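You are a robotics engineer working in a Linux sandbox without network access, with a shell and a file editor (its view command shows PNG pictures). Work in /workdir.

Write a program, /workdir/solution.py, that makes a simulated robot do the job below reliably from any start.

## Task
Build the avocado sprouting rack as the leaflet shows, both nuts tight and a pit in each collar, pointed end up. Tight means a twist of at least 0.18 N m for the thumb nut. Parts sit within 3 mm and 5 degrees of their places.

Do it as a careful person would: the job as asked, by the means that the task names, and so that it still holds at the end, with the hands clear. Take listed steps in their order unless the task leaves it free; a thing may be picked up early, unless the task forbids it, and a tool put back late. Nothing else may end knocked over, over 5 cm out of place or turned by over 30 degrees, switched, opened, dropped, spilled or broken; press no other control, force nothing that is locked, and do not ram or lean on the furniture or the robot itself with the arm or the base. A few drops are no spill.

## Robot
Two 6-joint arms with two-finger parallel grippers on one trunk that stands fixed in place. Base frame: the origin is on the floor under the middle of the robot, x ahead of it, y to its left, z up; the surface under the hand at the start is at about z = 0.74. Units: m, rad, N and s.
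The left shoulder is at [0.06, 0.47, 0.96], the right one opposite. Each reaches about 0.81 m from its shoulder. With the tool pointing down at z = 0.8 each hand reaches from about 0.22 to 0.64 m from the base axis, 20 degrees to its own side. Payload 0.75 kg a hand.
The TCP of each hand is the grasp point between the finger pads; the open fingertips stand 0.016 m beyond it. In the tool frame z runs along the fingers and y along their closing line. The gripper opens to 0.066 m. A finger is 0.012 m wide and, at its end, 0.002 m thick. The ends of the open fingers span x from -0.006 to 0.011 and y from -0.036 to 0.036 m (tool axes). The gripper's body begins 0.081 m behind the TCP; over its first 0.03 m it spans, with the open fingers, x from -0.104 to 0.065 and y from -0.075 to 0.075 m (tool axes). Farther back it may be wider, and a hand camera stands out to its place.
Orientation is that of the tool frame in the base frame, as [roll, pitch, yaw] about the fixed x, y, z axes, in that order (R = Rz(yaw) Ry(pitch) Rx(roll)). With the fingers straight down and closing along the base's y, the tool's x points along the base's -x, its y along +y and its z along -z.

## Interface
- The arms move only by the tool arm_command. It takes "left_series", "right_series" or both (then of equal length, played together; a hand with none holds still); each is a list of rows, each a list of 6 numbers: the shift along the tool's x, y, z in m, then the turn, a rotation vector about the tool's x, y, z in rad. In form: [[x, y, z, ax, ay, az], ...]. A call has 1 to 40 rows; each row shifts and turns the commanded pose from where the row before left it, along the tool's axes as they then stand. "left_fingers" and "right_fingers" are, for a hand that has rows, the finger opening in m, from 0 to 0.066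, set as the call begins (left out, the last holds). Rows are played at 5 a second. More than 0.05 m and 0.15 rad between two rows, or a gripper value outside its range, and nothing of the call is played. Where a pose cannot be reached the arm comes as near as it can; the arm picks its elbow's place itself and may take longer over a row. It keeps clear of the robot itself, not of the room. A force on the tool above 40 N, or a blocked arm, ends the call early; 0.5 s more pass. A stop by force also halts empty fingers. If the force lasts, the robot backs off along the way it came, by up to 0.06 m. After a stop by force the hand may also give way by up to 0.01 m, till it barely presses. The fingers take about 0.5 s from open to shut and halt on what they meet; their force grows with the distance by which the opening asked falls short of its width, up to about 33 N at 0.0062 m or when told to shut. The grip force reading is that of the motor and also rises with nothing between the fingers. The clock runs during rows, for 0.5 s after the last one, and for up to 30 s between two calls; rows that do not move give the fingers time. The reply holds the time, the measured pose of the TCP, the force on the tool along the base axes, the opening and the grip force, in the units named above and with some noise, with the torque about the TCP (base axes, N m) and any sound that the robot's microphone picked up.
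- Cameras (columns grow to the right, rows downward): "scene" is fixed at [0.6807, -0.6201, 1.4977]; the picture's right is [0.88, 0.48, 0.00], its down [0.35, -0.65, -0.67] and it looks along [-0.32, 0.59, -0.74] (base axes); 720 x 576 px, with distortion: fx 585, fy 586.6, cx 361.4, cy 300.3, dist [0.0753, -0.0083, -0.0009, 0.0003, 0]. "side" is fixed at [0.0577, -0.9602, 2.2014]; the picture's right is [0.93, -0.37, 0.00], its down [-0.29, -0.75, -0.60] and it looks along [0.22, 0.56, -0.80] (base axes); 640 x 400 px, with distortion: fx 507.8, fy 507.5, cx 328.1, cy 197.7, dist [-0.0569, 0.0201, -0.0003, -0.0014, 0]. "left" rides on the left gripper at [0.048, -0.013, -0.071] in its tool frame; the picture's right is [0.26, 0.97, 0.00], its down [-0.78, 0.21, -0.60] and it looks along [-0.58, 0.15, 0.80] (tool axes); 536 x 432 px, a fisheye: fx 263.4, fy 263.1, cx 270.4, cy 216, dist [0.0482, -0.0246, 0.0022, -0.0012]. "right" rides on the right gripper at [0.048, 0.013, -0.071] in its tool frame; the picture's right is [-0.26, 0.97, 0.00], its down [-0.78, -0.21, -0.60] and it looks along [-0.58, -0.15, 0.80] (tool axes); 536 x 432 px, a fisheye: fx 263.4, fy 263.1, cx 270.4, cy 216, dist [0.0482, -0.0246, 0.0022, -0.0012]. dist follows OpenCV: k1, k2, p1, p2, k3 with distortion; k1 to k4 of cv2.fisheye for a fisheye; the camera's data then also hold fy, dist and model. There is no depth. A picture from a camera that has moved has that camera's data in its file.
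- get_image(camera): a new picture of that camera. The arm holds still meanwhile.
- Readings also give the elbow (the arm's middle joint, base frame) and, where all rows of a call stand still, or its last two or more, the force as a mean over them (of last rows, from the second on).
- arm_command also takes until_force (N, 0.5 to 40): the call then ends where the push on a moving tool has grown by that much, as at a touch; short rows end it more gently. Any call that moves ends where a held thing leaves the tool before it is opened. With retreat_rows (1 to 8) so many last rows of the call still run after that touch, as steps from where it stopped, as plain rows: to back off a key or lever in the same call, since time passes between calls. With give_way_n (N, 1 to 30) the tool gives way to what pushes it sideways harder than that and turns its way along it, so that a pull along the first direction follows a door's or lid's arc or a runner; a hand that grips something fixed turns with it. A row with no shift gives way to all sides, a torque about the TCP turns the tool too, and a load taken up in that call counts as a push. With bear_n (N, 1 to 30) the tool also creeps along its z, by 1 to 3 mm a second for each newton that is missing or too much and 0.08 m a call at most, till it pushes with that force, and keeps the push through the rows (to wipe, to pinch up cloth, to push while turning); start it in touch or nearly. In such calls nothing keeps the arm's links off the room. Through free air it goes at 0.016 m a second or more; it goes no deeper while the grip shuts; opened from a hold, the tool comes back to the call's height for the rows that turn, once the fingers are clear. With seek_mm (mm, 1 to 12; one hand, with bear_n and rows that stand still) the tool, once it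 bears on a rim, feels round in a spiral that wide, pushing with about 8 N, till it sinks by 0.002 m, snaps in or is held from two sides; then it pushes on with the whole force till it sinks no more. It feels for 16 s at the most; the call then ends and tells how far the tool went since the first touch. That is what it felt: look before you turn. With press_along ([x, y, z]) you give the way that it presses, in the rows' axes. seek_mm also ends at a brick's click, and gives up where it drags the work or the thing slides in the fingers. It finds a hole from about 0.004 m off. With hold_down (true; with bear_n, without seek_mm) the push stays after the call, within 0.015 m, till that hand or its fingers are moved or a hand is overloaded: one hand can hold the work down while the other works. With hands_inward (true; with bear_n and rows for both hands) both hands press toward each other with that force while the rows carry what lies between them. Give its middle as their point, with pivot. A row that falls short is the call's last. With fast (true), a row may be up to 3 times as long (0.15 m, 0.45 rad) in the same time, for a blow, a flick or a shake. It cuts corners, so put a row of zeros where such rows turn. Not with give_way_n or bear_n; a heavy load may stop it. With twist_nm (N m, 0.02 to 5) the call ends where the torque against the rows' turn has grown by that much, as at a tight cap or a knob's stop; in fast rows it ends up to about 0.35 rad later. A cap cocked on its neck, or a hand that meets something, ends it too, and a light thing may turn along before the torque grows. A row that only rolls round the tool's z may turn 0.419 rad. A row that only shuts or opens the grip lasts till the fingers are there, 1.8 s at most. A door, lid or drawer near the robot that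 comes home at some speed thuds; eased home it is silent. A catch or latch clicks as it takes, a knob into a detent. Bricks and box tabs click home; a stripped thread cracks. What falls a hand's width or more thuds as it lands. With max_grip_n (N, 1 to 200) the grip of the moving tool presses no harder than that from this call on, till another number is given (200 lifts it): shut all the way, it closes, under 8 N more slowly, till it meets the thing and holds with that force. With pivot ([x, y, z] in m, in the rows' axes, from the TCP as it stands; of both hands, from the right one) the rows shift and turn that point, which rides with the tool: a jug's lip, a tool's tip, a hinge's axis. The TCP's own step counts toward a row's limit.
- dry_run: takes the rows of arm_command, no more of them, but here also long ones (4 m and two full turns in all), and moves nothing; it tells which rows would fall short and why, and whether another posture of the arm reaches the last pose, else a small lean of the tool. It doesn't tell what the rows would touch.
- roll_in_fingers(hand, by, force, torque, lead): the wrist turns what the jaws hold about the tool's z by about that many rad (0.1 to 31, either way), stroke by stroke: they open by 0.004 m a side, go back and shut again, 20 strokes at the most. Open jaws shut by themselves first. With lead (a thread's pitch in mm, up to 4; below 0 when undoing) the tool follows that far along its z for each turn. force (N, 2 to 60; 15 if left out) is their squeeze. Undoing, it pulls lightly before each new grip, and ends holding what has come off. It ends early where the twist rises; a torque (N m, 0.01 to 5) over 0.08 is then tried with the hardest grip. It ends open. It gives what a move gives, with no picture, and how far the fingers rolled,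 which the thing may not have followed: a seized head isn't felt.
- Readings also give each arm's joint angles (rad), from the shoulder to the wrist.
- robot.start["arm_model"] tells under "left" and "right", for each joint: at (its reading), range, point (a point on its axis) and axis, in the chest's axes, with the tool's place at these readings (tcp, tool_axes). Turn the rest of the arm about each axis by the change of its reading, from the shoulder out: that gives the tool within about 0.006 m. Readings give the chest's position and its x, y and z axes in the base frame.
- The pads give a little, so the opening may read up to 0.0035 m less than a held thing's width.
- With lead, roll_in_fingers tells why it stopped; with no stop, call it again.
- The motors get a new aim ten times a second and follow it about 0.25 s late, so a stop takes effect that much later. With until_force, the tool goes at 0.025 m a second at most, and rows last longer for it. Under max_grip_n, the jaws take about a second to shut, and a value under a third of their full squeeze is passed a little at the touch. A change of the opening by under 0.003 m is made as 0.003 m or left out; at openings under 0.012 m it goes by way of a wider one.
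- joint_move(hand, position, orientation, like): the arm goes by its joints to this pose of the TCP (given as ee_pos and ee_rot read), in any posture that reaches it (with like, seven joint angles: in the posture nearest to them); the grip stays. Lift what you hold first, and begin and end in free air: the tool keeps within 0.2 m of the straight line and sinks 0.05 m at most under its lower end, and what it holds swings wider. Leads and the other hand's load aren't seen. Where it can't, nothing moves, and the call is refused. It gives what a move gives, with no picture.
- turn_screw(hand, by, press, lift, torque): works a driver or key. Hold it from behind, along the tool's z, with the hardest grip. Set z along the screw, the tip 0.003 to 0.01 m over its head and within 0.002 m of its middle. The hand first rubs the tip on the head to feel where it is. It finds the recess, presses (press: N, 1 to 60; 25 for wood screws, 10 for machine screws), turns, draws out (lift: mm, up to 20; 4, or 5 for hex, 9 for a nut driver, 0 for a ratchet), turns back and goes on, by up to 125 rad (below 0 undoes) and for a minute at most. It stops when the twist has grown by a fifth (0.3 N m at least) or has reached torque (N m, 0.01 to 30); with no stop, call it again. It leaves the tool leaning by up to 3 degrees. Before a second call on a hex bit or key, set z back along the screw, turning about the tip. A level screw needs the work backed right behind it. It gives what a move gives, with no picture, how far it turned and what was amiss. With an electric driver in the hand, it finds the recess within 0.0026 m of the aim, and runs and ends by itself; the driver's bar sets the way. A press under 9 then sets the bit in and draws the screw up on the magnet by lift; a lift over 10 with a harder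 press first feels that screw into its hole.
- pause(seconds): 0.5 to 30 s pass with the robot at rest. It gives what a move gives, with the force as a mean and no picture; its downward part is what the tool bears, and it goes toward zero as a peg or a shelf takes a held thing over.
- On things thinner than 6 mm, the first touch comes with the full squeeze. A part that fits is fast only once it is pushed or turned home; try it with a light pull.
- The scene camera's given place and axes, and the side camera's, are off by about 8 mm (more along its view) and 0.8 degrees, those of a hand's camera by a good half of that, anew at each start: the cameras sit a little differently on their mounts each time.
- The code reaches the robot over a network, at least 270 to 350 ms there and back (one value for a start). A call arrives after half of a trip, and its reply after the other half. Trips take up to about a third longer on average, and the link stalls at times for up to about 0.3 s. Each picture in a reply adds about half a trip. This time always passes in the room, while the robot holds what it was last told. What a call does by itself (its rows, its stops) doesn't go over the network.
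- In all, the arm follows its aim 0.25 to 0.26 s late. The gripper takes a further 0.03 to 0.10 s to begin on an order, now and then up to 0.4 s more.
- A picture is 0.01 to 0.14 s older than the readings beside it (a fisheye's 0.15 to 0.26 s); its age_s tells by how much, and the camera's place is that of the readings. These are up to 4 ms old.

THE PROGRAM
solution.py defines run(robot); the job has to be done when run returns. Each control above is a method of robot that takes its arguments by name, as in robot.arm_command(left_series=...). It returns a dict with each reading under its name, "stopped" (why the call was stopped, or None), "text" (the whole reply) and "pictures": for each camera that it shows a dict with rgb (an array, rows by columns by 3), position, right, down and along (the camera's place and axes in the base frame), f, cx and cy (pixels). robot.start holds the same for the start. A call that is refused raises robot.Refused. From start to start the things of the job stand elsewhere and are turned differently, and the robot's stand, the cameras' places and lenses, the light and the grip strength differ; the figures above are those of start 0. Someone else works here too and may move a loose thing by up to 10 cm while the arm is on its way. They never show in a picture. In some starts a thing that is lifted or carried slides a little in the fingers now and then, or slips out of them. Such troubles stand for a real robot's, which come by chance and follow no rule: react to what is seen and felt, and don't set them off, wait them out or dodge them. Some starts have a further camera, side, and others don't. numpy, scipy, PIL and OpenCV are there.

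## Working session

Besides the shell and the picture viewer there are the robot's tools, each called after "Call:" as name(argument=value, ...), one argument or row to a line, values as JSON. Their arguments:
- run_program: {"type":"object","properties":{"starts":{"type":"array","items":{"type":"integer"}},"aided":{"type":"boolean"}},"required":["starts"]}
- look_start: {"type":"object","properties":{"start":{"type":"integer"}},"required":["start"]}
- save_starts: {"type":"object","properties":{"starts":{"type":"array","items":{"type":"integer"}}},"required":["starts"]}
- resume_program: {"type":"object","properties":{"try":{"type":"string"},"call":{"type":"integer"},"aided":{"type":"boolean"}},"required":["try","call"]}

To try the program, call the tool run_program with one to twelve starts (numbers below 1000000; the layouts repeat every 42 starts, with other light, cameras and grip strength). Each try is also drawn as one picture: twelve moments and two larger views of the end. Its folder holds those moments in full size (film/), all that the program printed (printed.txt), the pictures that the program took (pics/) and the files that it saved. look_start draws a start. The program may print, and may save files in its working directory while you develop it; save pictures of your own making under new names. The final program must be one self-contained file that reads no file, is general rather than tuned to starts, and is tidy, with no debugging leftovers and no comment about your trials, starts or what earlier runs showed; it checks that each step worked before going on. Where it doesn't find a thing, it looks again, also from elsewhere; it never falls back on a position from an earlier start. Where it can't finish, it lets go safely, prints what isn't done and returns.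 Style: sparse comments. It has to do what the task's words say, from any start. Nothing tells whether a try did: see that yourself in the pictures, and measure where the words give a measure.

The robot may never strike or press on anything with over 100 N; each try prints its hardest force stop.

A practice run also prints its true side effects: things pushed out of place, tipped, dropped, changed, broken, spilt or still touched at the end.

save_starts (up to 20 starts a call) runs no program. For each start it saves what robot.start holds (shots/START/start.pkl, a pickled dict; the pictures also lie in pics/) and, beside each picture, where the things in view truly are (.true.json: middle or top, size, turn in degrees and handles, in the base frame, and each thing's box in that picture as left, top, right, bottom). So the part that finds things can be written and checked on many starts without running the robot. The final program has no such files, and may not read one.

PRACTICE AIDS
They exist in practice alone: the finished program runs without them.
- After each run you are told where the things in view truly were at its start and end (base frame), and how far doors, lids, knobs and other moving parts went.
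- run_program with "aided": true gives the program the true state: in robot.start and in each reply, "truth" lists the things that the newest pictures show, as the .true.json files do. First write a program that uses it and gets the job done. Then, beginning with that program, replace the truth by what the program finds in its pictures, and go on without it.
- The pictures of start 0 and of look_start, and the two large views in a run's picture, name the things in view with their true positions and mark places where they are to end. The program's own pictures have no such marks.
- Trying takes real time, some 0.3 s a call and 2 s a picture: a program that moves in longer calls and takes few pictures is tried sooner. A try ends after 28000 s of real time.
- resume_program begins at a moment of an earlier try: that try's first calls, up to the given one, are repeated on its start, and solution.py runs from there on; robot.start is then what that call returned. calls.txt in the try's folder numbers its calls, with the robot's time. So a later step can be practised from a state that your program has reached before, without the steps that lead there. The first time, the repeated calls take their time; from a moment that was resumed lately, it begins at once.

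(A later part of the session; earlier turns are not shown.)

View /workdir/tmp/a.png

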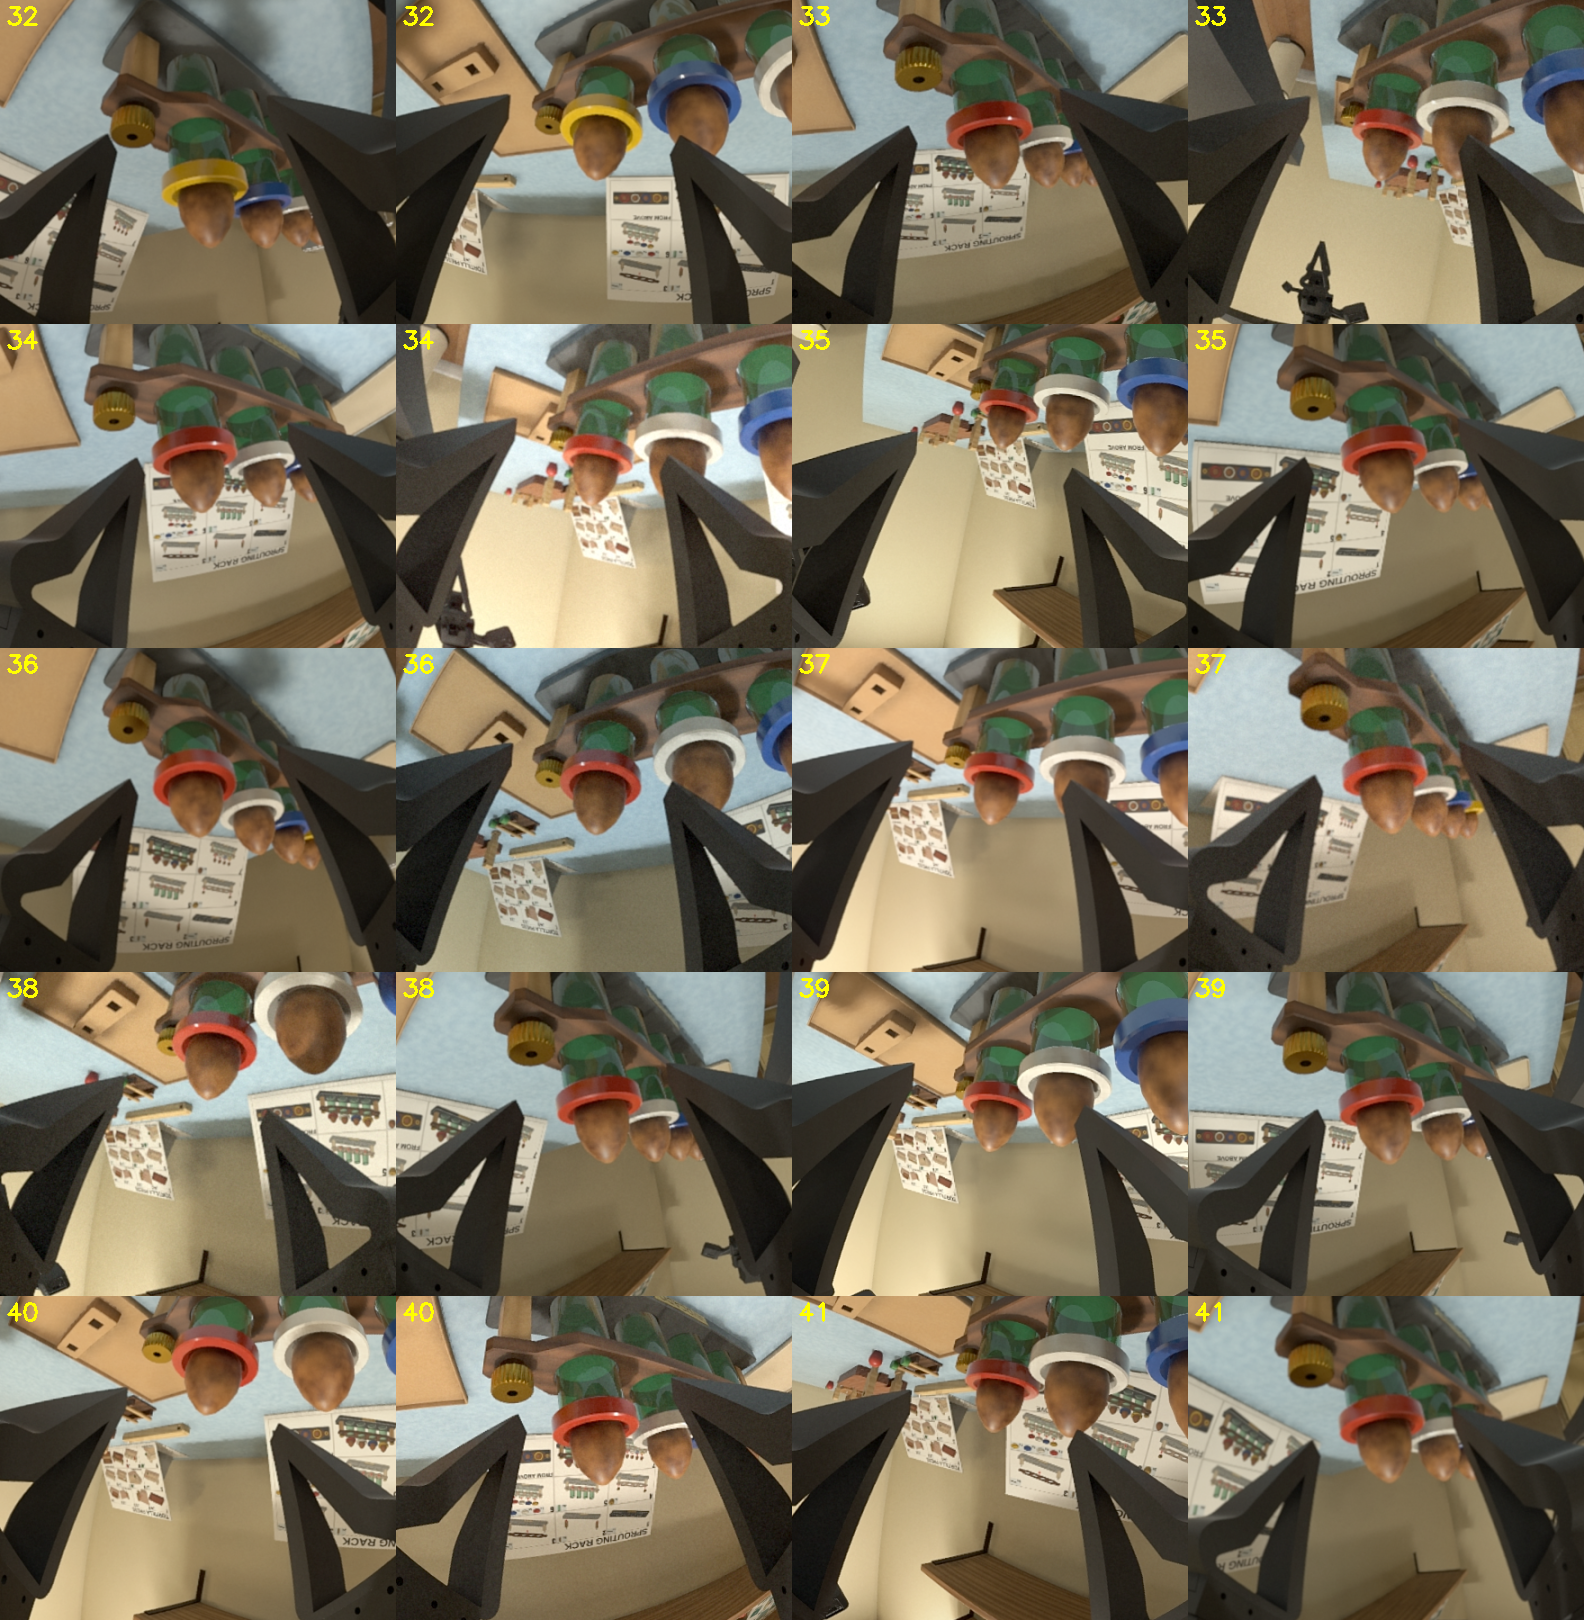

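```bash
cd /workdir && cmp solution.py tmp/final_037.py && echo "identical to tested file" && python3 -m py_compile solution.py && echo compiles && wc -l solution.py && grep -nE "^(import|from) " solution.py; echo "--- file access / truth use:"; grep -nE "open\(|np\.load|imread|imwrite|pickle|truth|\.json" solution.py || echo none
```

```text
identical to tested file
compiles
2074 solution.py
2:import collections
3:import contextlib
4:import copy
5:import functools
6:import itertools
8:import cv2
9:import numpy as np
10:from scipy.linalg import block_diag
11:from scipy.spatial import KDTree
12:from scipy.spatial.transform import Rotation
--- file access / truth use:
189:    """Joint offsets, bending under weight and the camera's seat: what separates reading and truth."""
1972:    def first_open(self):
1993:        seat, holder = self.first_open(), next((arm for arm in self.arms.values() if arm.held), None)
```

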